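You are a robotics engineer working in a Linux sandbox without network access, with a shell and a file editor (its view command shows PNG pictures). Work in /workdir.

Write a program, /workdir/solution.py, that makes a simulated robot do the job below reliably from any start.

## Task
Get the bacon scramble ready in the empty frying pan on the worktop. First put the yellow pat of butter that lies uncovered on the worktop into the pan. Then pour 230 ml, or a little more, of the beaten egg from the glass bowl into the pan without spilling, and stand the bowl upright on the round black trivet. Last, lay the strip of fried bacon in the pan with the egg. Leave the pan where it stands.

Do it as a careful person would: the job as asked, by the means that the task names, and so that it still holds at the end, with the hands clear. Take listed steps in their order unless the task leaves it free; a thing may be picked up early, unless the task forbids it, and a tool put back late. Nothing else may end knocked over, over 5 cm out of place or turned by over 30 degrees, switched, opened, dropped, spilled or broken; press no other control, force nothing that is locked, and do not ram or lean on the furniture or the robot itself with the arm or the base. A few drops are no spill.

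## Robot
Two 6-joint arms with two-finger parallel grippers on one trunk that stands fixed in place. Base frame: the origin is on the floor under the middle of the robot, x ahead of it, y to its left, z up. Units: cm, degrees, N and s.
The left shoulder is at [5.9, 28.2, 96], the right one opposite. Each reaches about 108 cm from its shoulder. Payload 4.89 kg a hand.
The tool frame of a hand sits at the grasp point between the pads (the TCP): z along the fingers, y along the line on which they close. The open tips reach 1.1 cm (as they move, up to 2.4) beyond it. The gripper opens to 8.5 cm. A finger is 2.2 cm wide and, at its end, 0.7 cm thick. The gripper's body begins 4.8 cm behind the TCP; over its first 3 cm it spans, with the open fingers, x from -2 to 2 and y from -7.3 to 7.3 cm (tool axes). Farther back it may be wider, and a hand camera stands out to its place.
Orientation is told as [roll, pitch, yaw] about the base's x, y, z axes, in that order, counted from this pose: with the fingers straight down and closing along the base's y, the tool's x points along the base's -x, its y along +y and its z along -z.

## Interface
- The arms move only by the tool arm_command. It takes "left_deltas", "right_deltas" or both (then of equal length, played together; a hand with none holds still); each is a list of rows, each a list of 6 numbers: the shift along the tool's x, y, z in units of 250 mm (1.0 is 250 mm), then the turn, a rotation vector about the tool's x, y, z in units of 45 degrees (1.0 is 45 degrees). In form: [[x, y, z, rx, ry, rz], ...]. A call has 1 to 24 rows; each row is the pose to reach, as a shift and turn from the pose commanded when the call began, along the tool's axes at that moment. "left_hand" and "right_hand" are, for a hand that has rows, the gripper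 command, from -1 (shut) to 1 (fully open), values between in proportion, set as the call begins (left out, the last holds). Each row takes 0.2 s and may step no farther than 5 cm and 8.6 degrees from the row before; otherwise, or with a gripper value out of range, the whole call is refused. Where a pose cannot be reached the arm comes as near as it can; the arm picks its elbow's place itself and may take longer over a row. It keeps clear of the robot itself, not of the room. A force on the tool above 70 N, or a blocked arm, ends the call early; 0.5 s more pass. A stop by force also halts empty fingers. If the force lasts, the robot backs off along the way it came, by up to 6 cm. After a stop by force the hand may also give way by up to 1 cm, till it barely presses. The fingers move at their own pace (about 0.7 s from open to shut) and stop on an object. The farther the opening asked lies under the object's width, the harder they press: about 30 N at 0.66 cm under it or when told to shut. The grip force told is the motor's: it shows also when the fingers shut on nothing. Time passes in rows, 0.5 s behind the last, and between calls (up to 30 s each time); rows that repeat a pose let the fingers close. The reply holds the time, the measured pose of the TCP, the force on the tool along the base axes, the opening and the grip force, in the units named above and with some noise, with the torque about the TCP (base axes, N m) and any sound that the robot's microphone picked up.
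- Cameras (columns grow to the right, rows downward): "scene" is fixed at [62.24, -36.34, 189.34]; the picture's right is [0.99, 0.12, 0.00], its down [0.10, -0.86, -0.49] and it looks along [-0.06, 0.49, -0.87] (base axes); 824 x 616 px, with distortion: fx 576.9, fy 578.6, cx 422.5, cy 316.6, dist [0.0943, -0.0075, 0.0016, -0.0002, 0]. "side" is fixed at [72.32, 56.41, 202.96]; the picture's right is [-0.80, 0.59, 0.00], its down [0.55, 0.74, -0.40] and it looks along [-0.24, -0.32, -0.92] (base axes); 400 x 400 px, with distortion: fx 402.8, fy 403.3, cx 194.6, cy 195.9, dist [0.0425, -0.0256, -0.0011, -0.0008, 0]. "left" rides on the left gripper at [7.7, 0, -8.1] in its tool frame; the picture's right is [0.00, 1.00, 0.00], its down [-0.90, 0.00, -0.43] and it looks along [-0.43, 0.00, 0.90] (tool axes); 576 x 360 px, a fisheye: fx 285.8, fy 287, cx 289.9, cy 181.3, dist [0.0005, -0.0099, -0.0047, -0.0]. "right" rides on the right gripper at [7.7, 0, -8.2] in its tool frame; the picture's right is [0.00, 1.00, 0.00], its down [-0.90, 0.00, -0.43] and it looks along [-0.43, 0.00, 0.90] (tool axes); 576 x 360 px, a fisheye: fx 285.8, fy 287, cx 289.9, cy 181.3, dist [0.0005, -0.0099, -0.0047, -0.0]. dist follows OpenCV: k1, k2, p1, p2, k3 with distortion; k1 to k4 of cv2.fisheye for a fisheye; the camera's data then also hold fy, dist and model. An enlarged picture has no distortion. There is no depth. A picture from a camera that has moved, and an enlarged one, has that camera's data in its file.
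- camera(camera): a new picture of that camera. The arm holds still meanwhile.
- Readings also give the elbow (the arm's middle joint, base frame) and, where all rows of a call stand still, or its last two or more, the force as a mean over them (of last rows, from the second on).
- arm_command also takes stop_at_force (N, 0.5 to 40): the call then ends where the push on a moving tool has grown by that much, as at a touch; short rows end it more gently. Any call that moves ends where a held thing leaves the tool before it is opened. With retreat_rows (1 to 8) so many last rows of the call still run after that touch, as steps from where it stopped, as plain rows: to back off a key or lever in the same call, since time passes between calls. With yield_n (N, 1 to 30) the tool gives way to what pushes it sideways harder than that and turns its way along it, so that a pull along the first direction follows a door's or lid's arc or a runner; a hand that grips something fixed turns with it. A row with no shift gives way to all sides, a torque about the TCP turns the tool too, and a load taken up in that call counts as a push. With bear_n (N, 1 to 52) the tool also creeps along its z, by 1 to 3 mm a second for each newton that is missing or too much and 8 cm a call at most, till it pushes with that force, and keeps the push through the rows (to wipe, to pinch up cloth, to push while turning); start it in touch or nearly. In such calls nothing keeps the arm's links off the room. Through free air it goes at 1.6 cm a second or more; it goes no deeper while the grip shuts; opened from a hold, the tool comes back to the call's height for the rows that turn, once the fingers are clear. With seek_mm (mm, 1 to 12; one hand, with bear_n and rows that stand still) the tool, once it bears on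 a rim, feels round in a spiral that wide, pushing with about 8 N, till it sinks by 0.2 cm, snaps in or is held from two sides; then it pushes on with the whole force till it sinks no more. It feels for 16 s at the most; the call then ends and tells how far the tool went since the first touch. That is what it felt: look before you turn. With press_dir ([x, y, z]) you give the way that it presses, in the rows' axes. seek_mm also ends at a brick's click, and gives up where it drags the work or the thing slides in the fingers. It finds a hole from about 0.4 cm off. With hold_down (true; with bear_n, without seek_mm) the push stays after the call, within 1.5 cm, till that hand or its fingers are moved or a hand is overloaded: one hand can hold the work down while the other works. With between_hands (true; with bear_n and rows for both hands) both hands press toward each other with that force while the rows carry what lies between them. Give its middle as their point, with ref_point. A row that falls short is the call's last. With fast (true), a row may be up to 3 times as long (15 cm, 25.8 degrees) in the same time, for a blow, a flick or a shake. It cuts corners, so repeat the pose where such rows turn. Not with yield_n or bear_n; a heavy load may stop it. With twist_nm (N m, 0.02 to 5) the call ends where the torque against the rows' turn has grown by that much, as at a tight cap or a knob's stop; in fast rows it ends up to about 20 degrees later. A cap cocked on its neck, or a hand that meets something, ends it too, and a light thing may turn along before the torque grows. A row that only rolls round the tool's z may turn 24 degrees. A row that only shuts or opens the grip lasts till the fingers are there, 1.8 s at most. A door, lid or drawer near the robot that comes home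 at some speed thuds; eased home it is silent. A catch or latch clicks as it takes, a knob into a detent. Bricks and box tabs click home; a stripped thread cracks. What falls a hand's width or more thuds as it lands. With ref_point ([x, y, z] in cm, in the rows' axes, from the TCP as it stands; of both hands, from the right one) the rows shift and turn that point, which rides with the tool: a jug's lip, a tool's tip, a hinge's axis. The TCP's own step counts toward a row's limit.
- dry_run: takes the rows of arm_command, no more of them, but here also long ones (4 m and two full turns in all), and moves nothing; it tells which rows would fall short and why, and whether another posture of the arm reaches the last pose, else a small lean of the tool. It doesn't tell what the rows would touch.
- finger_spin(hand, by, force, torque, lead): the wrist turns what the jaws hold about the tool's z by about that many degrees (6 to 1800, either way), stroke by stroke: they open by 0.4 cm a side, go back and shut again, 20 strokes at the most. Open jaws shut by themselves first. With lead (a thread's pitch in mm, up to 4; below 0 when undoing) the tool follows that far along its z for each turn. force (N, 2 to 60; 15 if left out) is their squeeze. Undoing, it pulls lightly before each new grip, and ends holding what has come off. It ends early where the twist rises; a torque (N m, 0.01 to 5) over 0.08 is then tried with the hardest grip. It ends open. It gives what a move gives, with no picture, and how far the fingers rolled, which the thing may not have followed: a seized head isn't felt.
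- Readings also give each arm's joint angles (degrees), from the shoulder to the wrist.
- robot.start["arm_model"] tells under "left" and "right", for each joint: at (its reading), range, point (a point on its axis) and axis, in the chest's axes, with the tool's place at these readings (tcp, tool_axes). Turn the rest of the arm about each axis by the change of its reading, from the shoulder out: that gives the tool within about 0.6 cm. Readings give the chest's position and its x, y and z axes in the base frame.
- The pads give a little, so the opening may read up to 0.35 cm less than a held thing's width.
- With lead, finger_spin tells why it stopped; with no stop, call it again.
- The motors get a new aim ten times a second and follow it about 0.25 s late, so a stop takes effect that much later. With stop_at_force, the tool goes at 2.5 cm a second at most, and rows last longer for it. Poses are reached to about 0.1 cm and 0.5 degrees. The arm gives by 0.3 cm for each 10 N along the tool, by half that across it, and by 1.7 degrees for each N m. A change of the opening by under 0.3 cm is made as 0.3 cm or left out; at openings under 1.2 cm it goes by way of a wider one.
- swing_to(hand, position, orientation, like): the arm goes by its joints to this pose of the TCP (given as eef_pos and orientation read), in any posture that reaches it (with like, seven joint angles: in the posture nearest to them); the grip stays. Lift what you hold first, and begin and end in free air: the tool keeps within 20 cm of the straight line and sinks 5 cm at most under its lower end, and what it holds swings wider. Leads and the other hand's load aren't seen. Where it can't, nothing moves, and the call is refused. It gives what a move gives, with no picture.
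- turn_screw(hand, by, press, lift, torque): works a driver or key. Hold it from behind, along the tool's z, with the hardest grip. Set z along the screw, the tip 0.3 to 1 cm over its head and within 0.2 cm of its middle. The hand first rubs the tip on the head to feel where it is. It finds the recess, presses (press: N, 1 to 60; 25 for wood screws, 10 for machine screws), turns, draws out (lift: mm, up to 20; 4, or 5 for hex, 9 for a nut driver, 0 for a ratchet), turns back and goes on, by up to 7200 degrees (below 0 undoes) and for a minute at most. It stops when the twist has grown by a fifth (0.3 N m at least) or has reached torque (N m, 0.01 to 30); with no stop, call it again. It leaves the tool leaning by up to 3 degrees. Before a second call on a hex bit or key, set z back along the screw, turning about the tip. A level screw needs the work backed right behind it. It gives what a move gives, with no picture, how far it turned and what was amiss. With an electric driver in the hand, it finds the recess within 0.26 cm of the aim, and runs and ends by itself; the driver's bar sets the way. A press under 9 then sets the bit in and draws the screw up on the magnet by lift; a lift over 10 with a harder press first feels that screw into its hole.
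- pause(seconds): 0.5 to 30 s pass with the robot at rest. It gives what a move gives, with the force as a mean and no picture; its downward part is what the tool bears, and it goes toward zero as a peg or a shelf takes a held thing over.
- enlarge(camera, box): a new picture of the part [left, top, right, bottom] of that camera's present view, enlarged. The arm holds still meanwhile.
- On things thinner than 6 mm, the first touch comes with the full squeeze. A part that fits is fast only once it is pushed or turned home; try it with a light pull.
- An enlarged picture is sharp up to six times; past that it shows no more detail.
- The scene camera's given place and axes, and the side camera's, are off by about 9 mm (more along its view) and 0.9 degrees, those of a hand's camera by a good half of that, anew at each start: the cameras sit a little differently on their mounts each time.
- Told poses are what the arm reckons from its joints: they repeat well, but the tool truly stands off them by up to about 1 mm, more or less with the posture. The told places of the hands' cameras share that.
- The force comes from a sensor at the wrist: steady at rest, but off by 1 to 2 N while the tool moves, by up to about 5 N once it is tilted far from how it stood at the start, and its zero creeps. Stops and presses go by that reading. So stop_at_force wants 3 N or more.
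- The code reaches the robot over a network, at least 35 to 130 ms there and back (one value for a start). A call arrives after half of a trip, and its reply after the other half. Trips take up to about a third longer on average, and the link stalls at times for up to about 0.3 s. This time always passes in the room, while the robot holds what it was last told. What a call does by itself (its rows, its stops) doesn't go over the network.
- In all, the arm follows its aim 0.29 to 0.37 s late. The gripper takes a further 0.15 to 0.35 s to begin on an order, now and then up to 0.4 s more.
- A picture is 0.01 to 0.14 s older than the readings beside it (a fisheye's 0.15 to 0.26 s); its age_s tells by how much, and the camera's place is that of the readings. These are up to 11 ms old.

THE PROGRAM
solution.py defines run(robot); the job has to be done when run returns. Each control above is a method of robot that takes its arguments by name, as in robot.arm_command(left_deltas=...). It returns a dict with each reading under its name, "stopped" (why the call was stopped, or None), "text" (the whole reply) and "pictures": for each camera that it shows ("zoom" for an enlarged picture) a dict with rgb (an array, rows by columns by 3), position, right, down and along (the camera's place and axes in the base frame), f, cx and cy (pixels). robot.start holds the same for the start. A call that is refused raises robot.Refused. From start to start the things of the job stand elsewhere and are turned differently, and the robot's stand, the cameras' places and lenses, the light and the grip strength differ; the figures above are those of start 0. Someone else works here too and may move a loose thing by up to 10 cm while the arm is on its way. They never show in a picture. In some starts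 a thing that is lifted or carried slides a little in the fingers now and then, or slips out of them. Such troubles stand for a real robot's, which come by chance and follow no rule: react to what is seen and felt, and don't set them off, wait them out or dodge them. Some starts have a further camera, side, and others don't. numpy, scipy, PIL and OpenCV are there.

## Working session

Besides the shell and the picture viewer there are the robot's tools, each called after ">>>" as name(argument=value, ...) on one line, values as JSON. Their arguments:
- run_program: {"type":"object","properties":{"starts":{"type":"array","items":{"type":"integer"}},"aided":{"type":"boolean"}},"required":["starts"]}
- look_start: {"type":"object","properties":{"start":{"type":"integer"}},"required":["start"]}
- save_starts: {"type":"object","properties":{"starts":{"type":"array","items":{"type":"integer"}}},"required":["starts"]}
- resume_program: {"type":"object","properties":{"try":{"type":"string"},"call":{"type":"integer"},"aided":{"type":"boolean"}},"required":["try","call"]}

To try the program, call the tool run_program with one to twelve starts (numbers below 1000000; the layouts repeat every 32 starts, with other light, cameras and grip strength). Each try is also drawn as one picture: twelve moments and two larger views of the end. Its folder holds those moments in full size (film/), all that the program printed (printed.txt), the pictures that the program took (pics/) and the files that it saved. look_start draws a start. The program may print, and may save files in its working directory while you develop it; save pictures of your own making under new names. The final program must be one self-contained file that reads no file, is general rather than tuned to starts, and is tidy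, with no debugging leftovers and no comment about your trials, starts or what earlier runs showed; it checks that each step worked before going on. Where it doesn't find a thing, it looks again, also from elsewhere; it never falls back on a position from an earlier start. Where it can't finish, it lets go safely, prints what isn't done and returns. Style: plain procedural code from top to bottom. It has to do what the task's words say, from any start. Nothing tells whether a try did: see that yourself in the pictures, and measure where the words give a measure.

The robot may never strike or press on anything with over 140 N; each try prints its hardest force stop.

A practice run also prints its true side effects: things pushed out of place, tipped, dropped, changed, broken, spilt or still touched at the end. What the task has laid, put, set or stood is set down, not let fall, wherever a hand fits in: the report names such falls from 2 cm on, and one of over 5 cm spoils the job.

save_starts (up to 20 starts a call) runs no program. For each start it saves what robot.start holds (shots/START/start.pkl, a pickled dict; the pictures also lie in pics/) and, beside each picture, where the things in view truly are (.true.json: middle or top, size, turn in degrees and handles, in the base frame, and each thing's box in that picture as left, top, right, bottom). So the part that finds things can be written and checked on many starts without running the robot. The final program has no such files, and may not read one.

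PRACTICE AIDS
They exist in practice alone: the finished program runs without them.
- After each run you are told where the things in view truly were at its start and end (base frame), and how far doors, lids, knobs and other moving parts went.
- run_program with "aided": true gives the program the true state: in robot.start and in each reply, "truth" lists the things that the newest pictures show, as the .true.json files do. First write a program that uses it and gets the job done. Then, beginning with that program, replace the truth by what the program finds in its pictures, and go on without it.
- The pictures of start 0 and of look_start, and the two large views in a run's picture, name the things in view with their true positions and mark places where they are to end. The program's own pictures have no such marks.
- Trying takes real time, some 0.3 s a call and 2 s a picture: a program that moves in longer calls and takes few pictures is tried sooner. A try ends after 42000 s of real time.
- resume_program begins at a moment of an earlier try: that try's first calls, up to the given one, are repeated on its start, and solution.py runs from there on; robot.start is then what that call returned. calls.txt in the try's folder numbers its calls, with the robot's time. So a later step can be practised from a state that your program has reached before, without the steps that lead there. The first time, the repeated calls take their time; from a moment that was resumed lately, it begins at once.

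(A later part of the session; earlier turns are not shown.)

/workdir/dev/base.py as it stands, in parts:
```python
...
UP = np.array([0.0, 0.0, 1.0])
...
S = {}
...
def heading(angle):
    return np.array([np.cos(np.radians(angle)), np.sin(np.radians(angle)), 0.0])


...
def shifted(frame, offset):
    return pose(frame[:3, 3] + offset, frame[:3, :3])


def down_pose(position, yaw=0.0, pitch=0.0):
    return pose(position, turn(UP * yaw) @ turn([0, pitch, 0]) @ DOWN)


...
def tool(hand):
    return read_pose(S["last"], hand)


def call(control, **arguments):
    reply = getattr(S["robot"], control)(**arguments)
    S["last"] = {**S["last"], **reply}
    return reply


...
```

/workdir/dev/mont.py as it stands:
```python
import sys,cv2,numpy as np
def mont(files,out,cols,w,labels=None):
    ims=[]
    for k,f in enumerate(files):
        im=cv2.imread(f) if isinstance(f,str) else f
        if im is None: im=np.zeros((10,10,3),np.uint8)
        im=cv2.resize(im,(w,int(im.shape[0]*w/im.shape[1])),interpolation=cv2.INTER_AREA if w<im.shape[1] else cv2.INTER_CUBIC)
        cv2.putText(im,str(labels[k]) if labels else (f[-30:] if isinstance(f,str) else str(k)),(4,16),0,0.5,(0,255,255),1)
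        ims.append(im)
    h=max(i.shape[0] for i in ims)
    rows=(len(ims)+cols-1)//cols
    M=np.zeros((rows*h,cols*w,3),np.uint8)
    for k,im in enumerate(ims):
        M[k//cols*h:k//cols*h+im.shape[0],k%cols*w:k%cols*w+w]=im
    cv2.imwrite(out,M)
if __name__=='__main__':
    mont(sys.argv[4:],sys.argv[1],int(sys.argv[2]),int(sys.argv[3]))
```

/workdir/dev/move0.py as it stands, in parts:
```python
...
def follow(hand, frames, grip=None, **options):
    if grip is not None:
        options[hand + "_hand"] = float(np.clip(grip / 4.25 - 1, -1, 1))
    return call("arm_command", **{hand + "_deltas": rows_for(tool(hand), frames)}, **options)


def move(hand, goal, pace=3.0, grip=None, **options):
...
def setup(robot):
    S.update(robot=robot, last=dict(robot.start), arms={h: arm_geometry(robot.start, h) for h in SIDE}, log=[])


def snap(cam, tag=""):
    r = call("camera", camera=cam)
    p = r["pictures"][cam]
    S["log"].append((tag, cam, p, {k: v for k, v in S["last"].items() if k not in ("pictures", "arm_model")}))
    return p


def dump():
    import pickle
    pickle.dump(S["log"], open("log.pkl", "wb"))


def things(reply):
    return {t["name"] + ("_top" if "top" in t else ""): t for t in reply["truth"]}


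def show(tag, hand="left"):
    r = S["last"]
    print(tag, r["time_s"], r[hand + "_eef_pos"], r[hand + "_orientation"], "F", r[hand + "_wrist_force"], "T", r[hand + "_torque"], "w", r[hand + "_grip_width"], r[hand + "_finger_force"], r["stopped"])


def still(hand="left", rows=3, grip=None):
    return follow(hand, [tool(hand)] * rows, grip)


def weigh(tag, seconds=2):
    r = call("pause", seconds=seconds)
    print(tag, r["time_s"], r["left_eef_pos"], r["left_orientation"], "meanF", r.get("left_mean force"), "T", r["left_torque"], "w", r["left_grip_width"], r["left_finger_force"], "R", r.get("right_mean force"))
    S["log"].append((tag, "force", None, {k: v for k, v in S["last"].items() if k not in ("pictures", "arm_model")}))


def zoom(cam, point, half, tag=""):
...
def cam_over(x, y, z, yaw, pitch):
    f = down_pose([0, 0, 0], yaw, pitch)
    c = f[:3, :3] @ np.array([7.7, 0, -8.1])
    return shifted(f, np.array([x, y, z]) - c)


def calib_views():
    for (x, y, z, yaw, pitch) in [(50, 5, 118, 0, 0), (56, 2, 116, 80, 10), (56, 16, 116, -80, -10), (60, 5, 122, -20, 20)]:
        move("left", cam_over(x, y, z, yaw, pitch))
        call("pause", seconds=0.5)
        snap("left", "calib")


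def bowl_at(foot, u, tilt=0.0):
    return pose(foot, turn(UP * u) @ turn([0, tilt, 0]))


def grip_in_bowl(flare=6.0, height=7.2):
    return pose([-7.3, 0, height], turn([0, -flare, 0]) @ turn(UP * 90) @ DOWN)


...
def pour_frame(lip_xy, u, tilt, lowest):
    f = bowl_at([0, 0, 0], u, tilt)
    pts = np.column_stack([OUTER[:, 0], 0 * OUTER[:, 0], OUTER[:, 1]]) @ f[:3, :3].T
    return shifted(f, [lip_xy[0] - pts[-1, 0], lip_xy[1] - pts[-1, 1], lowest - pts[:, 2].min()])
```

```bash
cd /workdir; cat > dev/e3.py <<'E'


def tip(w):
    return 1.1 + 5.715 * (np.sqrt(1 - ((w / 2 - 0.62) / 5.715) ** 2) - 0.772)


def fine_grip(widths, limit):
    for w in widths:
        still(grip=w + 0.36, rows=1)
        r = still(grip=w, rows=1)
        r = call("pause", seconds=0.5)
        print("  ask %.2f" % w, r["time_s"], r["left_grip_width"], r["left_finger_force"], r["stopped"])
        if r["left_finger_force"] > limit:
            return w


def disc_views(c, z, d, tag):
    for dx, dy in [(-d, 0), (0.3 * d, d), (0.3 * d, -d)]:
        move("left", cam_over(c[0] + dx - 1, c[1] + dy, z, 0, 12), grip=8.5)
        call("pause", seconds=0.6)
        snap("left", tag)


def run(robot):
    setup(robot)
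    T = things(robot.start)
    move("right", down_pose([30, -55, 125]))
    calib_views()
    bowl = np.array(T["glass mixing bowl"]["centre"])
    pan = np.array(T["pan_top"]["top"])
    move("left", down_pose([58, 0, 103], 6), grip=4.6)
    snap("left", "butter")
    b = np.array(things(S["last"])["pat of butter"]["centre"])
    move("left", down_pose([b[0], b[1], 103], 6))
    move("left", down_pose([b[0], b[1], 93.6], 6), stop_at_force=6); show("down")
    w = fine_grip(np.arange(3.33, 3.0, -0.03), 0.8)
    snap("left", "butter")
    move("left", down_pose([b[0], b[1], 106], 6)); show("up")
    snap("left", "butter")
    move("left", down_pose([pan[0] + 4.5, pan[1], 106], 6)); show("over")
    move("left", down_pose([pan[0] + 4.5, pan[1], 95], 6)); show("over")
    move("left", down_pose([pan[0] + 4.5, pan[1], 94.0], 6), stop_at_force=4); show("over")
    still(grip=5.2, rows=1)
    move("left", down_pose([pan[0] + 4.5, pan[1], 104], 6))
    snap("left", "butter")
    disc_views(pan, 119, 5, "pan0")
    G = grip_in_bowl()
    k = int(bowl[0] * 10 + pan[0] * 10) % 3
    for n, tilt in enumerate([[42, 52, 62, 74], [45, 55, 66, 80], [48, 58, 70, 95]][k]):
        disc_views(bowl, 114, 5, f"bowl{n}")
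        bowl = np.array(things(S["last"])["glass mixing bowl"]["centre"])
        B = bowl_at([bowl[0], bowl[1], 91], -60)
        move("left", shifted(B @ G, UP * 6), grip=4.0)
        move("left", B @ G, stop_at_force=8)
        weigh(f"W{n} empty", 1)
        still(grip=0, rows=1)
        snap("left", f"closed{n}")
        move("left", shifted(B, UP * 7) @ G, pace=0.8)
        weigh(f"W{n} lifted", 1)
        u = -140
        lip = pan[:2] + heading(u)[:2] * 0
        move("left", pour_frame(lip, u, 0, 98) @ G, pace=2)
        follow("left", [pour_frame(lip, u, a, 98) @ G for a in np.linspace(0, 28, 12)[1:]])
        follow("left", [pour_frame(lip, u, a, 98) @ G for a in np.linspace(28, 22, 4)[1:]])
        follow("left", [pour_frame(lip, u, a, 98) @ G for a in np.linspace(22, 28, 4)[1:]])
        weigh(f"W{n} before", 1)
        follow("left", [pour_frame(lip, u, a, 98) @ G for a in np.linspace(28, tilt, 25)[1:]])
        weigh(f"W{n} tilt{tilt}", 1); weigh(f"W{n} tilt{tilt}", 1); weigh(f"W{n} tilt{tilt}", 1)
        snap("left", f"tilt{n}")
        follow("left", [pour_frame(lip, u, a, 98) @ G for a in np.linspace(tilt, 22, 15)[1:]])
        follow("left", [pour_frame(lip, u, a, 98) @ G for a in np.linspace(22, 28, 4)[1:]])
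        weigh(f"W{n} after", 1)
        follow("left", [pour_frame(lip, u, a, 98) @ G for a in np.linspace(28, 0, 12)[1:]])
        move("left", shifted(B, UP * 7) @ G, pace=2)
        move("left", shifted(B, UP * 1.5) @ G, pace=1)
        weigh(f"W{n} above", 1)
        snap("left", f"above{n}")
        move("left", shifted(B, UP * -0.3) @ G, pace=0.2, stop_at_force=7)
        still(grip=4, rows=1); weigh(f"W{n} open", 1)
        move("left", shifted(tool("left"), UP * 8))
        disc_views(pan, 119, 5, f"pan{n + 1}")
    disc_views(bowl, 114, 5, "bowl4")
    move("left", down_pose([52, 10, 110], 0))
    snap("left", "bacon")
    t = things(S["last"])["strip of fried bacon"]
    c, yaw = t["centre"], (t["yaw"] + 90) % 180 - 90
    move("left", down_pose([c[0], c[1], 100], yaw), grip=5)
    snap("left", "bacon")
    move("left", down_pose([c[0], c[1], 94], yaw))
    move("left", down_pose([c[0], c[1], 92.7], yaw), pace=0.1, stop_at_force=4); show("touch")
    weigh("touch", 1)
    move("left", shifted(tool("left"), UP * 0.35)); show("touch")
    fine_grip(np.arange(3.6, 1.5, -0.08), 0.8)
    snap("left", "bacon")
    move("left", down_pose([c[0], c[1], 104], yaw)); show("up")
    snap("left", "bacon")
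    zoom("scene", np.array([c[0], c[1], 101]), 14, "bacon")
    move("left", down_pose([pan[0] - 1.5, pan[1], 104], -90)); show("over")
    move("left", down_pose([pan[0] - 1.5, pan[1], 95], -90)); show("over")
    snap("left", "bacon")
    still(grip=5, rows=1)
    move("left", down_pose([pan[0] - 1.5, pan[1], 108], -90)); show("over")
    snap("left", "bacon")
    move("left", down_pose([35, 40, 125]))
    zoom("scene", pan + UP * 2, 18, "end")
    dump()
E
cat dev/base.py dev/move0.py dev/e3.py > solution.py
```

```text
(no output)
```

>>> run_program(starts=[0,6,29], aided=true)

```text
start 0: the program crashed; ended at 310 s after 201 calls; force stops 0; side effects: egg bowl was dropped, not set down; picture: runs/005_start0/film.png
truly, at the start (base frame, cm): pat of butter middle [58.0, 0.0, 91.7]; pan top [63.3, 37.9, 91.4], turned 121.0 degrees; glass mixing bowl middle [78.0, 10.0, 94.8], turned -90.0 degrees; frying pan middle [58.4, 46.1, 95.2], turned 121.0 degrees; trivet top [52.3, -18.6, 92.8], turned 87.0 degrees; strip of fried bacon middle [51.6, 8.8, 91.3], turned -47.0 degrees; trivet middle [52.3, -18.6, 91.9], turned 87.0 degrees
truly, at the end (base frame, cm): pat of butter middle [67.8, 38.7, 92.1]; pan top [63.5, 37.8, 91.4], turned 120.0 degrees; glass mixing bowl middle [77.1, 13.4, 94.8], turned -96.0 degrees; frying pan middle [58.6, 46.0, 95.2], turned 120.0 degrees; trivet top [52.3, -18.6, 92.8], turned 87.0 degrees; strip of fried bacon middle [51.6, 8.8, 91.3], turned -47.0 degrees; toaster browning dial middle [86.7, 48.5, 94.8], turned to 100.0 degrees (shut 0.0, open 250.0); top drawer middle [74.1, 40.0, 77.6], slid to 0.0 (shut 0.0, open 63.0); whisk middle [80.0, -4.9, 93.0], turned 159.0 degrees; egg carton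 lid middle [106.5, 23.0, 96.9], turned to -0.0 degrees (shut 0.0, open 150.0); egg carton middle [106.5, 23.0, 92.7], turned -90.0 degrees; toaster lever middle [97.6, 51.5, 103.6], slid to -0.0 (shut 0.0, open 7.6); ramekin middle [103.2, 1.0, 93.3], turned -90.0 degrees; toaster middle [100.7, 51.5, 100.5], turned -90.0 degrees; salt shaker middle [112.5, 6.5, 95.4], turned -90.0 degrees
truly, parts that move: toaster browning dial turns from 0 (shut) to 250 (open) degrees: 100 at the start, 100 to 100 on the way, 100 at the end; toaster cancel button slides from 0 (shut) to 2 (open) mm: -0 at the start, -0 to -0 on the way, -0 at the end; top drawer slides from 0 (shut) to 630 (open) mm: 0 at the start, 0 to 0 on the way, 0 at the end; toaster lever slides from 0 (shut) to 76 (open) mm: -0 at the start, -0 to -0 on the way, -0 at the end; egg carton lid turns from 0 (shut) to 150 (open) degrees: -0 at the start, -0 to -0 on the way, -0 at the end; second drawer slides from 0 (shut) to 630 (open) mm: 0 at the start, 0 to 0 on the way, 0 at the end
0 0.1 R [-0.1, -0.03, 0.14]
W2 empty 225.4 [74.64, 15.91, 98.18] [-5.9, 0.1, 30.0] meanF [0.23, -0.48, -0.12] T [0.09, 0.05, 0.0] w 4.0 0.1 R [0.01, 0.12, -0.04]
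W2 lifted 231.1 [74.63, 15.98, 105.15] [-6.4, -0.1, 29.9] meanF [0.41, -0.04, -7.15] T [0.37, 0.3, -0.02] w 0.36 27.4 R [-0.13, -0.1, 0.05]
W2 before 243.4 [73.45, 46.38, 109.95] [22.0, 0.3, -49.9] meanF [-0.09, -0.22, -4.93] T [0.2, -0.18, -0.01] w 0.36 26.6 R [-0.03, -0.02, 0.05]
W2 tilt62 250.4 [68.77, 42.5, 112.92] [55.8, 0.0, -50.3] meanF [0.64, -0.66, -3.47] T [-0.05, 0.24, 0.1] w 0.36 26.3 R [0.08, 0.04, -0.13]
W2 tilt62 251.9 [68.76, 42.5, 112.92] [55.8, 0.0, -50.3] meanF [0.65, -0.68, -3.38] T [-0.04, 0.25, 0.12] w 0.36 26.3 R [0.1, 0.05, -0.14]
W2 tilt62 253.5 [68.76, 42.5, 112.92] [55.8, 0.0, -50.3] meanF [0.65, -0.72, -3.34] T [-0.06, 0.26, 0.11] w 0.36 26.0 R [0.1, 0.08, -0.12]
W2 after 259.8 [73.41, 46.41, 110.02] [21.6, 0.1, -50.2] meanF [0.76, -0.5, -4.56] T [0.2, -0.03, 0.05] w 0.36 26.6 R [0.05, -0.02, -0.35]
W2 above 271.8 [74.59, 15.87, 99.74] [-6.2, 0.2, 30.1] meanF [-0.06, -0.5, -5.05] T [0.43, 0.18, 0.01] w 0.36 26.7 R [-0.07, 0.07, 0.13]
W2 open 277.2 [74.67, 15.87, 98.47] [-5.9, -0.1, 30.1] meanF [-0.57, 0.01, -0.22] T [-0.01, -0.08, 0.01] w 4.0 0.0 R [-0.26, 0.23, -0.03]
W3 empty 302.2 [74.87, 15.68, 98.16] [-5.9, -0.2, 29.9] meanF [-0.53, 0.12, -0.68] T [-0.01, -0.08, 0.03] w 4.0 0.1 R [-0.21, 0.21, 0.16]
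W3 lifted 307.9 [74.87, 15.8, 105.15] [-6.0, 0.3, 29.8] meanF [-1.0, -0.38, -6.54] T [0.35, 0.06, -0.02] w 0.36 27.0 R [-0.25, 0.1, 0.26]
Traceback (most recent call last):
  File "solution.py", line 298, in run
    follow("left", [pour_frame(lip, u, a, 98) @ G for a in np.linspace(0, 28, 12)[1:]])
    ~~~~~~^^^^^^^^^^^^^^^^^^^^^^^^^^^^^^^^^^^^^^^^^^^^^^^^^^^^^^^^^^^^^^^^^^^^^^^^^^^^^
  File "solution.py", line 148, in follow
    return call("arm_command", **{hand + "_deltas": rows_for(tool(hand), frames)}, **options)
  File "solution.py", line 57, in call
    reply = getattr(S["robot"], control)(**arguments)
Refused: row 1 steps farther than a row can; nothing moved

start 6: the program ran to its end; ended at 447 s after 286 calls; force stops 0; side effects: none; picture: runs/005_start6/film.png
truly, at the start (base frame, cm): pat of butter middle [58.0, 0.0, 91.7]; pan top [61.3, 41.2, 91.4], turned 74.0 degrees; glass mixing bowl middle [78.0, 10.0, 94.8], turned -90.0 degrees; frying pan middle [63.9, 50.4, 95.2], turned 74.0 degrees; trivet top [54.1, -27.4, 92.8], turned -132.0 degrees; strip of fried bacon middle [50.7, 12.1, 91.3], turned 166.0 degrees
truly, at the end (base frame, cm): pat of butter middle [65.8, 42.1, 92.1]; pan top [61.3, 41.2, 91.4], turned 74.0 degrees; glass mixing bowl middle [78.2, 9.5, 94.8], turned -87.0 degrees; frying pan middle [63.9, 50.4, 95.2], turned 74.0 degrees; trivet top [54.1, -27.4, 92.8], turned -132.0 degrees; strip of fried bacon middle [59.9, 41.1, 91.7], turned 94.0 degrees
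truly, parts that move: toaster browning dial turns from 0 (shut) to 250 (open) degrees: 100 at the start, 100 to 100 on the way, 100 at the end; toaster cancel button slides from 0 (shut) to 2 (open) mm: -0 at the start, -0 to -0 on the way, -0 at the end; top drawer slides from 0 (shut) to 630 (open) mm: 0 at the start, 0 to 0 on the way, 0 at the end; toaster lever slides from 0 (shut) to 76 (open) mm: -0 at the start, -0 to -0 on the way, -0 at the end; second drawer slides from 0 (shut) to 630 (open) mm: 0 at the start, 0 to 0 on the way, 0 at the end; range oven dial turns from 0 (shut) to 260 (open) degrees: 0 at the start, 0 to 0 on the way, 0 at the end; egg carton lid turns from 0 (shut) to 150 (open) degrees: -0 at the start, -0 to -0 on the way, -0 at the end
7 [74.44, 16.01, 98.2] [-5.8, 0.0, 30.0] meanF [0.34, -0.13, -0.6] T [-0.02, 0.02, 0.01] w 4.03 0.1 R [-0.27, -1.14, -0.08]
W3 lifted 314.5 [74.32, 16.12, 105.2] [-6.6, -0.1, 29.9] meanF [-0.22, 0.14, -6.33] T [0.29, 0.15, -0.01] w 0.35 22.5 R [-0.23, -1.06, -0.15]
W3 before 327.1 [71.39, 49.7, 110.08] [21.7, -0.3, -50.3] meanF [-0.73, -1.64, -5.32] T [0.4, -0.29, 0.01] w 0.35 22.0 R [0.2, -0.58, 0.75]
W3 tilt80 334.3 [63.46, 42.97, 112.78] [74.2, 0.4, -50.0] meanF [-1.86, -6.78, -3.23] T [0.08, 0.18, 0.49] w 0.35 22.6 R [0.02, -0.73, 0.81]
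W3 tilt80 335.9 [63.46, 42.97, 112.78] [74.2, 0.4, -50.0] meanF [-1.77, -6.9, -3.28] T [0.1, 0.16, 0.49] w 0.35 22.2 R [0.03, -0.78, 0.81]
W3 tilt80 337.5 [63.46, 42.97, 112.78] [74.2, 0.4, -50.0] meanF [-1.75, -6.88, -3.29] T [0.07, 0.16, 0.39] w 0.35 22.0 R [0.02, -0.81, 0.77]
W3 after 343.9 [71.47, 49.69, 110.04] [21.5, 0.2, -49.8] meanF [-0.78, -1.76, -4.55] T [0.37, -0.29, 0.01] w 0.35 22.7 R [-0.09, -1.37, 0.02]
W3 above 355.9 [74.45, 16.06, 99.73] [-6.1, -0.1, 30.2] meanF [0.07, -0.25, -5.3] T [0.26, 0.2, 0.0] w 0.35 22.1 R [-0.33, -0.59, 0.2]
W3 open 360.9 [74.46, 16.0, 99.27] [-6.0, -0.2, 29.8] meanF [-0.06, 0.23, -0.44] T [-0.05, -0.01, -0.01] w 4.0 0.1 R [-0.49, -0.58, 0.35]
touch 388.6 [50.73, 12.06, 93.13] [0.1, -0.1, -14.3] F [0.3, -0.1, -0.1] T [0.05, 0.06, 0.01] w 5.04 0.2 stopped in row 12 (left hand): the force on the tool changed by as much as was asked; the commanded pose now lies on the row's line, as far along as the tool got
touch 390.2 [50.73, 12.19, 93.14] [0.1, -0.1, -14.3] meanF [0.53, -0.38, -0.75] T [0.1, 0.11, -0.01] w 5.04 0.0 R [-0.3, -0.56, -0.08]
touch 391.3 [50.71, 12.19, 93.45] [0.1, -0.1, -14.3] F [0.5, -0.8, -0.9] T [0.11, 0.05, -0.01] w 5.04 0.0 None
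  ask 3.60 395.2 3.65 0.0 None
  ask 3.52 399.0 3.52 0.0 None
  ask 3.44 403.2 3.44 0.0 None
  ask 3.36 407.5 3.33 0.1 None
  ask 3.28 411.7 3.33 0.0 None
  ask 3.20 415.8 3.23 0.1 None
  ask 3.12 419.5 3.12 0.0 None
  ask 3.04 423.7 3.04 0.1 None
  ask 2.96 427.9 2.96 0.4 None
  ask 2.88 432.2 2.96 1.9 None
up 433.8 [50.72, 12.08, 104.02] [-0.2, 0.2, -13.8] F [-0.2, -1.1, -0.9] T [0.16, -0.02, 0.0] w 2.96 1.5 None
over 437.7 [59.82, 41.15, 104.04] [0.1, 0.0, -90.1] F [0.0, -0.5, -0.5] T [0.08, -0.01, 0.01] w 2.91 1.7 None
over 439.2 [59.83, 41.24, 95.02] [0.1, 0.1, -90.1] F [-0.1, 0.0, -0.5] T [0.01, 0.0, 0.01] w 2.91 1.5 None
over 442.3 [59.76, 41.22, 108.01] [0.1, 0.1, -90.1] F [0.1, -0.9, -1.4] T [0.14, 0.0, -0.01] w 5.04 0.1 None

start 29: the program crashed; ended at 181 s after 110 calls; force stops 0; side effects: pan was pushed out of place; picture: runs/005_start29/film.png
truly, at the start (base frame, cm): pat of butter middle [58.0, 0.0, 91.7]; pan top [59.7, 38.2, 91.4], turned 100.0 degrees; glass mixing bowl middle [78.0, 10.0, 94.8], turned -90.0 degrees; frying pan middle [58.0, 47.6, 95.2], turned 100.0 degrees; trivet top [53.0, -13.2, 92.8], turned -78.0 degrees; strip of fried bacon middle [49.7, 12.0, 91.3], turned -122.0 degrees; trivet middle [53.0, -13.2, 91.9], turned -78.0 degrees
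truly, at the end (base frame, cm): pat of butter middle [59.9, 42.6, 92.1]; pan top [54.6, 46.1, 91.4], turned 109.0 degrees; glass mixing bowl middle [71.3, 32.9, 94.8], turned -121.0 degrees; frying pan middle [51.5, 55.2, 95.2], turned 109.0 degrees; trivet top [53.0, -13.2, 92.8], turned -78.0 degrees; strip of fried bacon middle [49.7, 12.0, 91.3], turned -122.0 degrees; toaster browning dial middle [86.7, 48.5, 94.8], turned to 100.0 degrees (shut 0.0, open 250.0); toaster cancel button middle [87.0, 54.5, 94.8], slid to -0.0 (shut 0.0, open 0.2); toaster lever middle [97.6, 51.5, 103.6], slid to -0.0 (shut 0.0, open 7.6); top drawer middle [74.1, 40.0, 77.6], slid to 0.0 (shut 0.0, open 63.0); toaster middle [100.7, 51.5, 100.5], turned -90.0 degrees; egg carton lid middle [106.5, 23.0, 96.9], turned to -0.0 degrees (shut 0.0, open 150.0); egg carton middle [106.5, 23.0, 92.7], turned -90.0 degrees; second drawer middle [74.1, 40.0, 63.3], slid to 0.0 (shut 0.0, open 63.0)
truly, parts that move: toaster browning dial turns from 0 (shut) to 250 (open) degrees: 100 at the start, 100 to 100 on the way, 100 at the end; top drawer slides from 0 (shut) to 630 (open) mm: 0 at the start, 0 to 0 on the way, 0 at the end; toaster cancel button slides from 0 (shut) to 2 (open) mm: -0 at the start, -0 to -0 on the way, -0 at the end; toaster lever slides from 0 (shut) to 76 (open) mm: -0 at the start, -0 to -0 on the way, -0 at the end; second drawer slides from 0 (shut) to 630 (open) mm: 0 at the start, 0 to 0 on the way, 0 at the end; range oven dial turns from 0 (shut) to 260 (open) degrees: 0 at the start, 0 to 0 on the way, 0 at the end; egg carton lid turns from 0 (shut) to 150 (open) degrees: -0 at the start, -0 to -0 on the way, -0 at the end
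 -0.06, 0.02] w 3.32 1.9 None
W0 empty 85.9 [74.31, 16.34, 98.17] [-5.8, 0.0, 30.0] meanF [-0.68, -0.08, 0.45] T [0.05, -0.1, 0.03] w 4.0 0.1 R [-0.03, -0.34, 0.05]
W0 lifted 92.0 [74.29, 16.41, 105.2] [-6.5, 0.1, 30.3] meanF [0.37, 0.0, -8.88] T [0.54, 0.41, -0.05] w 0.44 36.7 R [0.01, -0.3, 0.05]
W0 before 106.1 [69.87, 46.68, 110.0] [21.8, 0.1, -50.0] meanF [-0.26, 0.64, -8.82] T [0.29, -0.39, 0.0] w 0.35 35.7 R [0.04, -0.18, 0.2]
W0 tilt42 113.4 [68.23, 45.41, 111.69] [36.0, -0.1, -50.0] meanF [-0.81, 0.48, -6.96] T [0.17, -0.28, -0.05] w 0.35 35.5 R [0.03, -0.16, 0.27]
W0 tilt42 115.0 [68.23, 45.4, 111.69] [36.0, -0.1, -50.0] meanF [-0.78, 0.47, -6.8] T [0.13, -0.27, -0.07] w 0.35 35.5 R [0.01, -0.13, 0.29]
W0 tilt42 116.7 [68.23, 45.4, 111.69] [36.0, -0.1, -50.0] meanF [-0.8, 0.47, -6.71] T [0.12, -0.24, -0.06] w 0.35 35.8 R [0.04, -0.15, 0.32]
W0 after 124.4 [69.81, 46.66, 110.05] [21.5, 0.3, -49.9] meanF [-0.43, 0.18, -6.75] T [0.23, -0.34, -0.01] w 0.35 35.3 R [-0.18, -0.11, 0.35]
W0 above 137.0 [74.35, 16.34, 99.75] [-5.8, 0.0, 30.1] meanF [-0.43, 0.11, -6.07] T [0.45, 0.22, 0.03] w 0.35 35.4 R [-0.1, 0.03, 0.6]
W0 open 143.1 [74.36, 16.33, 98.45] [-6.3, 0.0, 30.2] meanF [-0.35, 0.41, 0.28] T [-0.06, -0.05, 0.0] w 4.0 0.0 R [-0.33, -0.03, 0.77]
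W1 empty 170.3 [74.42, 16.25, 98.23] [-6.1, 0.1, 29.8] meanF [0.0, 0.33, 1.22] T [-0.04, -0.02, 0.01] w 4.0 0.0 R [-0.08, 0.28, 0.25]
W1 lifted 176.3 [74.44, 16.24, 105.21] [-6.5, -0.1, 30.2] meanF [-0.28, -0.31, -2.73] T [0.02, -0.14, -0.01] w 0.35 35.3 R [-0.33, 0.21, 0.18]
Traceback (most recent call last):
  File "solution.py", line 298, in run
    follow("left", [pour_frame(lip, u, a, 98) @ G for a in np.linspace(0, 28, 12)[1:]])
    ~~~~~~^^^^^^^^^^^^^^^^^^^^^^^^^^^^^^^^^^^^^^^^^^^^^^^^^^^^^^^^^^^^^^^^^^^^^^^^^^^^^
  File "solution.py", line 148, in follow
    return call("arm_command", **{hand + "_deltas": rows_for(tool(hand), frames)}, **options)
  File "solution.py", line 57, in call
    reply = getattr(S["robot"], control)(**arguments)
Refused: row 1 steps farther than a row can; nothing moved
```

```bash
cd /workdir; for s in 0 6 29; do echo == $s; grep -E "ask 3.[0-3][0-9] [0-9][0-9]\.|lifted|above|open|empty" runs/005_start$s/printed.txt | cut -c1-125; done; tail -5 runs/005_start29/calls.txt;  tail -5 runs/005_start0/calls.txt; ls runs/005_start29/film runs/005_start29/pics | grep png | tr '\n' ' '; python3 dev/mont.py dev/m0.jpg 4 480 $(ls runs/005_start29/pics/*left.png | tail -12| sed -n '1p;2p;3p;12p')  $(ls runs/005_start29/film/* | tail -4) $(ls runs/005_start0/pics/*left.png | tail -10| sed -n '1p;2p;3p;10p')  $(ls runs/005_start0/film/* | tail -4)
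```

```text
== 0
  ask 3.33 37.1 3.35 0.7 None
  ask 3.30 41.0 3.33 1.7 None
W0 empty 73.7 [74.37, 16.32, 98.23] [-5.9, -0.4, 29.9] meanF [-0.38, -0.06, 0.1] T [0.06, -0.04, 0.02] w 4.0 0.0 R [-0.27, 0.
W0 lifted 79.2 [74.32, 16.44, 105.14] [-6.4, 0.1, 30.3] meanF [0.22, -0.34, -8.59] T [0.5, 0.34, -0.02] w 0.44 27.7 R [-0.27,
W0 above 119.9 [74.3, 16.26, 99.72] [-6.1, -0.2, 30.2] meanF [-0.37, -0.59, -5.37] T [0.42, 0.17, 0.02] w 0.44 27.0 R [-0.75,
W0 open 124.7 [74.36, 16.32, 99.3] [-6.0, -0.1, 30.2] meanF [0.22, -0.39, 0.54] T [0.06, 0.05, 0.0] w 4.0 0.1 R [-0.7, -0.07,
W1 empty 149.6 [74.56, 16.22, 98.2] [-5.9, -0.3, 30.1] meanF [0.01, -1.11, -0.6] T [0.16, 0.02, 0.02] w 4.0 0.1 R [-0.24, -0.
W1 lifted 155.5 [74.56, 16.3, 105.18] [-6.3, 0.1, 30.0] meanF [0.33, -0.32, -8.1] T [0.48, 0.28, -0.02] w 0.39 26.9 R [-0.12,
W1 above 196.3 [74.52, 16.18, 99.81] [-6.3, -0.3, 29.8] meanF [0.35, 0.09, -1.35] T [0.35, -0.15, 0.05] w 0.36 26.4 R [-0.36,
W1 open 200.8 [74.57, 16.12, 99.72] [-6.0, 0.2, 30.3] meanF [-1.13, -0.14, -0.38] T [0.05, -0.14, 0.02] w 4.0 0.1 R [-0.1, -0
W2 empty 225.4 [74.64, 15.91, 98.18] [-5.9, 0.1, 30.0] meanF [0.23, -0.48, -0.12] T [0.09, 0.05, 0.0] w 4.0 0.1 R [0.01, 0.12
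W2 lifted 231.1 [74.63, 15.98, 105.15] [-6.4, -0.1, 29.9] meanF [0.41, -0.04, -7.15] T [0.37, 0.3, -0.02] w 0.36 27.4 R [-0.1
W2 above 271.8 [74.59, 15.87, 99.74] [-6.2, 0.2, 30.1] meanF [-0.06, -0.5, -5.05] T [0.43, 0.18, 0.01] w 0.36 26.7 R [-0.07, 
W2 open 277.2 [74.67, 15.87, 98.47] [-5.9, -0.1, 30.1] meanF [-0.57, 0.01, -0.22] T [-0.01, -0.08, 0.01] w 4.0 0.0 R [-0.26, 
W3 empty 302.2 [74.87, 15.68, 98.16] [-5.9, -0.2, 29.9] meanF [-0.53, 0.12, -0.68] T [-0.01, -0.08, 0.03] w 4.0 0.1 R [-0.21,
W3 lifted 307.9 [74.87, 15.8, 105.15] [-6.0, 0.3, 29.8] meanF [-1.0, -0.38, -6.54] T [0.35, 0.06, -0.02] w 0.36 27.0 R [-0.25
== 6
  ask 3.33 39.2 3.36 1.3 None
W0 empty 73.5 [74.36, 16.34, 98.2] [-6.1, -0.1, 29.8] meanF [-0.1, -0.34, 0.01] T [0.09, 0.02, 0.01] w 4.03 0.1 R [-0.29, -0.
W0 lifted 78.7 [74.32, 16.33, 103.6] [-6.4, 0.0, 29.8] meanF [0.14, 0.02, -1.13] T [-0.05, 0.01, 0.0] w 0.0 19.4 R [-0.39, -0
W0 above 120.0 [74.32, 16.42, 100.89] [-6.1, -0.1, 30.0] meanF [-3.99, 2.43, 22.97] T [-0.05, 0.25, -0.1] w 0.0 18.7 R [-0.46
W0 open 125.1 [74.4, 16.38, 100.98] [-6.1, 0.0, 30.0] meanF [0.86, 0.37, -0.25] T [-0.01, 0.15, -0.01] w 4.0 0.0 R [-0.07, 0.
W1 empty 151.1 [74.27, 16.31, 98.26] [-6.0, 0.3, 29.9] meanF [0.66, -0.11, -0.62] T [-0.02, 0.12, 0.01] w 4.0 0.1 R [-0.5, -0
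W1 lifted 156.8 [74.13, 16.38, 105.21] [-6.3, -0.1, 29.8] meanF [0.0, -0.66, -9.01] T [0.51, 0.3, 0.0] w 0.48 24.6 R [-0.57, 
W1 above 198.1 [74.26, 16.31, 99.73] [-6.0, 0.0, 30.3] meanF [-0.02, -0.18, -5.89] T [0.36, 0.22, 0.0] w 0.4 23.4 R [-0.12, -
W1 open 203.9 [74.29, 16.3, 98.42] [-6.0, -0.2, 29.9] meanF [-0.02, 0.31, -0.39] T [-0.05, 0.01, 0.0] w 4.0 0.1 R [0.08, -0.4
W2 empty 229.8 [74.34, 16.21, 98.19] [-6.1, 0.0, 30.3] meanF [0.03, -0.2, -0.36] T [-0.03, 0.03, 0.0] w 4.0 0.1 R [-0.05, -1.
W2 lifted 235.5 [74.37, 16.23, 105.16] [-6.0, -0.2, 30.1] meanF [0.24, 0.25, -7.46] T [0.34, 0.24, 0.0] w 0.4 23.0 R [-0.04, 
W2 above 276.7 [74.39, 16.22, 99.67] [-5.7, -0.1, 30.2] meanF [-0.19, -0.32, -5.14] T [0.35, 0.13, 0.0] w 0.35 22.9 R [-0.18,
W2 open 282.7 [74.34, 16.24, 98.3] [-5.9, 0.0, 30.2] meanF [-0.03, 0.24, -0.59] T [-0.09, -0.03, 0.01] w 4.0 0.1 R [-0.14, -0
W3 empty 308.7 [74.44, 16.01, 98.2] [-5.8, 0.0, 30.0] meanF [0.34, -0.13, -0.6] T [-0.02, 0.02, 0.01] w 4.03 0.1 R [-0.27, -1
W3 lifted 314.5 [74.32, 16.12, 105.2] [-6.6, -0.1, 29.9] meanF [-0.22, 0.14, -6.33] T [0.29, 0.15, -0.01] w 0.35 22.5 R [-0.2
W3 above 355.9 [74.45, 16.06, 99.73] [-6.1, -0.1, 30.2] meanF [0.07, -0.25, -5.3] T [0.26, 0.2, 0.0] w 0.35 22.1 R [-0.33, -0
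W3 open 360.9 [74.46, 16.0, 99.27] [-6.0, -0.2, 29.8] meanF [-0.06, 0.23, -0.44] T [-0.05, -0.01, -0.01] w 4.0 0.1 R [-0.49, 
== 29
  ask 3.33 40.6 3.37 0.7 None
  ask 3.30 45.2 3.37 0.3 None
  ask 3.27 49.7 3.32 2.1 None
W0 empty 85.9 [74.31, 16.34, 98.17] [-5.8, 0.0, 30.0] meanF [-0.68, -0.08, 0.45] T [0.05, -0.1, 0.03] w 4.0 0.1 R [-0.03, -0.
W0 lifted 92.0 [74.29, 16.41, 105.2] [-6.5, 0.1, 30.3] meanF [0.37, 0.0, -8.88] T [0.54, 0.41, -0.05] w 0.44 36.7 R [0.01, -0
W0 above 137.0 [74.35, 16.34, 99.75] [-5.8, 0.0, 30.1] meanF [-0.43, 0.11, -6.07] T [0.45, 0.22, 0.03] w 0.35 35.4 R [-0.1, 0
W0 open 143.1 [74.36, 16.33, 98.45] [-6.3, 0.0, 30.2] meanF [-0.35, 0.41, 0.28] T [-0.06, -0.05, 0.0] w 4.0 0.0 R [-0.33, -0.
W1 empty 170.3 [74.42, 16.25, 98.23] [-6.1, 0.1, 29.8] meanF [0.0, 0.33, 1.22] T [-0.04, -0.02, 0.01] w 4.0 0.0 R [-0.08, 0.2
W1 lifted 176.3 [74.44, 16.24, 105.21] [-6.5, -0.1, 30.2] meanF [-0.28, -0.31, -2.73] T [0.02, -0.14, -0.01] w 0.35 35.3 R [-
105 171.9 s arm_command
106 172.1 s camera
107 174.7 s arm_command
108 176.3 s pause
109 180.7 s arm_command
196 303.8 s arm_command
197 303.9 s camera
198 306.3 s arm_command
199 307.9 s pause
200 310.0 s arm_command
00_0s.png 01_13s.png 02_30s.png 03_42s.png 04_55s.png 05_72s.png 06_84s.png 07_104s.png 08_121s.png 09_141s.png 10_169s.png 11_181s.png 000_left.png 000_right.png 000_scene.png 000_side.png 005_left.png 009_left.png 015_left.png 018_left.png 021_left.png 036_left.png 038_left.png 046_left.png 049_left.png 053_left.png 056_left.png 060_left.png 063_left.png 067_left.png 073_left.png 089_left.png 099_left.png 107_left.png 111_left.png 114_left.png 118_left.png 121_left.png 124_left.png 130_left.png 
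```

View /workdir/dev/m0.jpg

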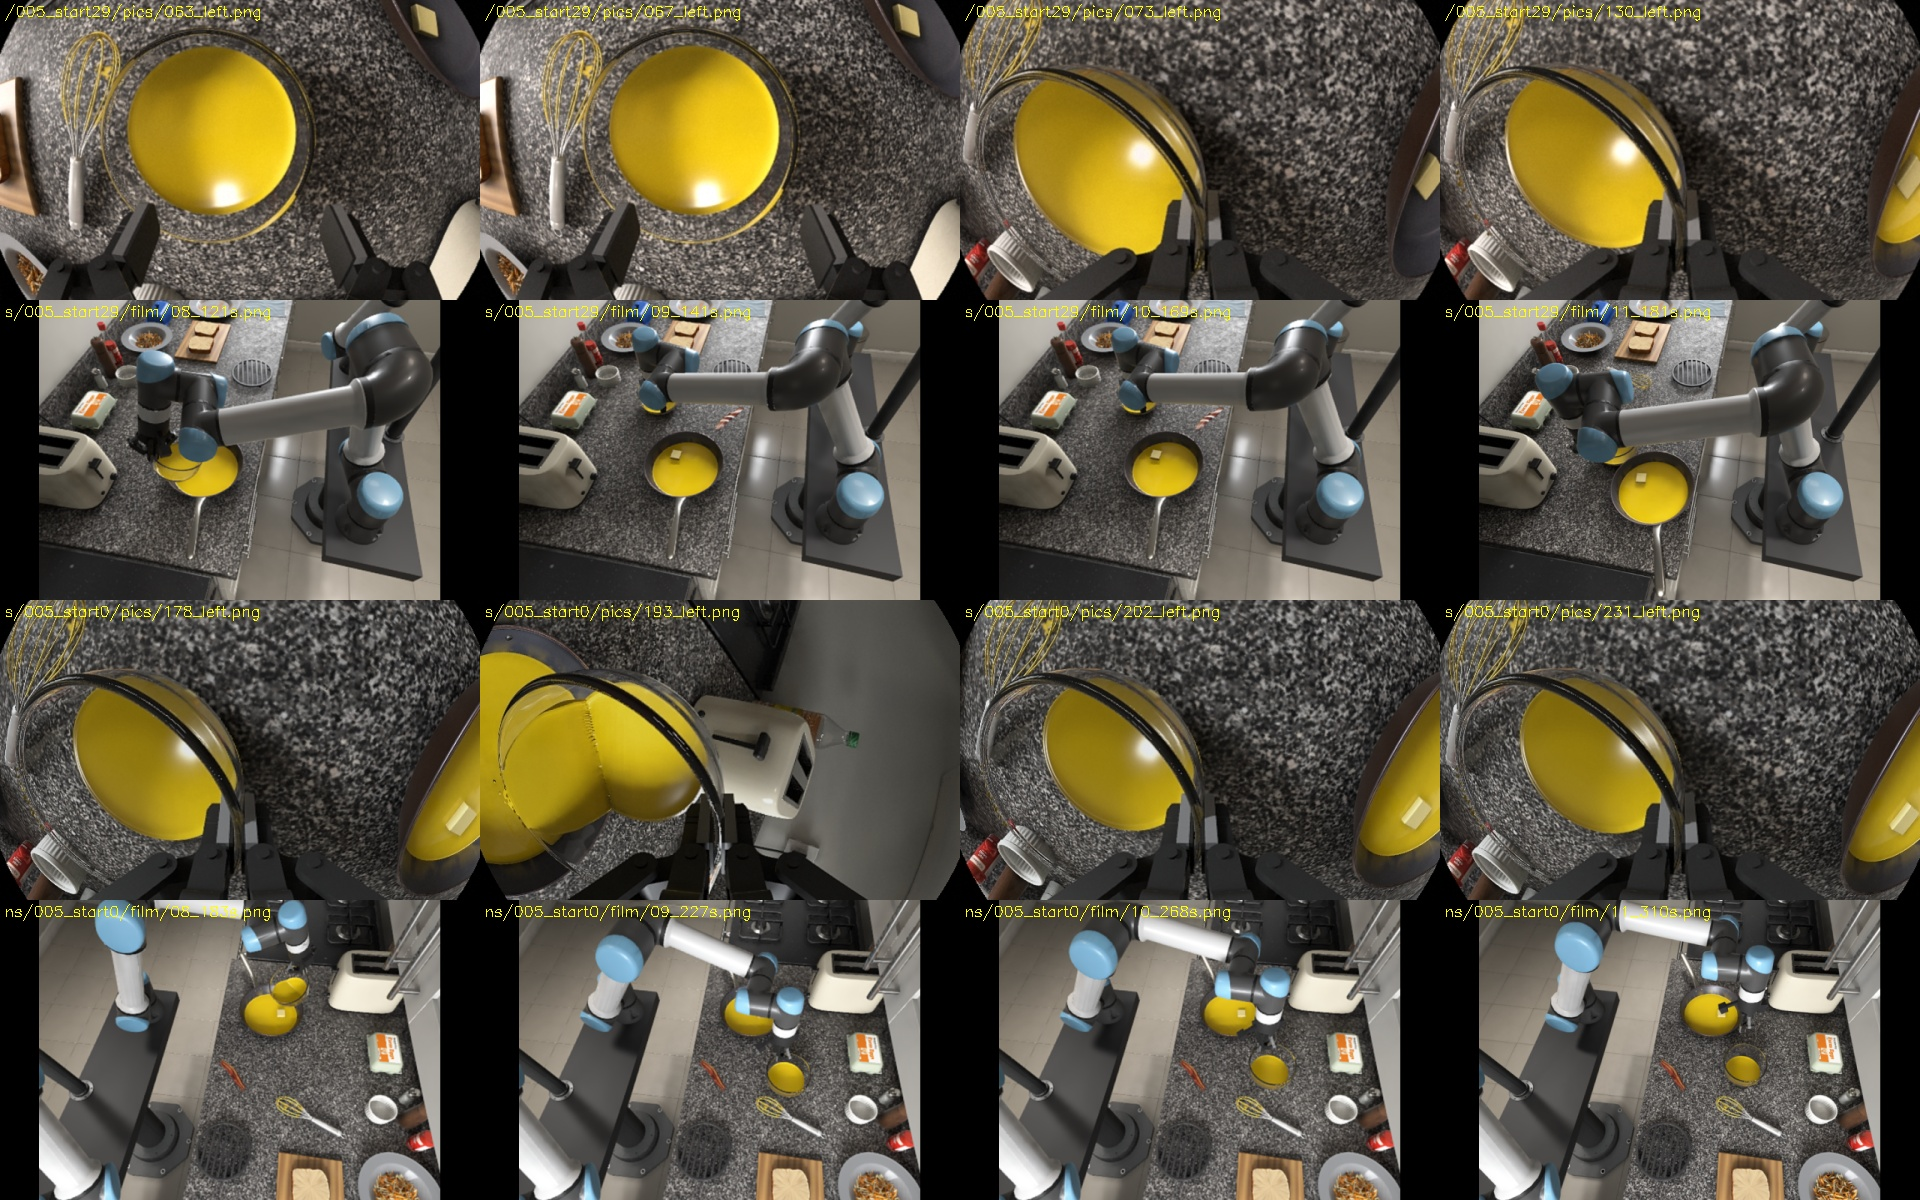

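```bash
cd /workdir; cat > dev/e4.py <<'E'


def track(tag, G):
    t = things(S["last"]).get("glass mixing bowl")
    r = S["last"]
    if t is None:
        print(tag, "no truth"); return
    B = tool("left") @ np.linalg.inv(G)
    d = B[:3, :3].T @ (np.array(t["centre"]) - B[:3, 3]) - [0, 0, 3.75]
    print("%s t%.0f d[%.1f %.1f %.1f] tilt%s w%.2f f%.0f Fz%.1f T%.2f %s|" % (tag, r["time_s"], *d, t["tilt"], r["left_grip_width"], r["left_finger_force"], r["left_wrist_force"][2], np.linalg.norm(r["left_torque"]), (r["stopped"] or "")[:50]), end="\n")


def run(robot):
    setup(robot)
    T = things(robot.start)
    move("right", down_pose([30, -55, 125]))
    bowl = np.array(T["glass mixing bowl"]["centre"])
    move("left", down_pose([bowl[0] - 5, bowl[1], 110]))
    snap("left")
    for n, (height, flare) in enumerate([(6.2, 6), (7.2, 6), (6.2, 2), (6.2, 10), (5.4, 6), (6.2, 6)]):
        bowl = np.array(things(S["last"])["glass mixing bowl"]["centre"])
        G = grip_in_bowl(flare, height)
        B = bowl_at([bowl[0], bowl[1], 91], -60)
        print("== cycle", n, height, flare)
        move("left", shifted(B @ G, UP * 6), grip=4.0)
        move("left", B @ G, stop_at_force=8)
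        still(grip=0, rows=1); still()
        track("shut", G)
        snap("left", f"closed{n}")
        ok = True
        for dz, dx in [(1, 0), (2.5, 0), (4, 0), (7, 0), (7, 0), (7, -8), (7, 0), (7, -8), (7, 0), (3, 0)]:
            r = move("left", shifted(B, [dx, 0, dz]) @ G, pace=0.8)
            track(f"z{dz}x{dx}", G)
            if r["stopped"] or r["left_grip_width"] < 0.1:
                ok = False
                break
        snap("left", f"held{n}")
        if ok:
            move("left", shifted(B, UP * -0.3) @ G, pace=0.2, stop_at_force=7)
            track("down", G)
        still(grip=4, rows=1)
        move("left", shifted(tool("left"), UP * 7))
        snap("left", "after")
    dump()
E
cat dev/base.py dev/move0.py dev/e4.py > solution.py
```

```text
(no output)
```

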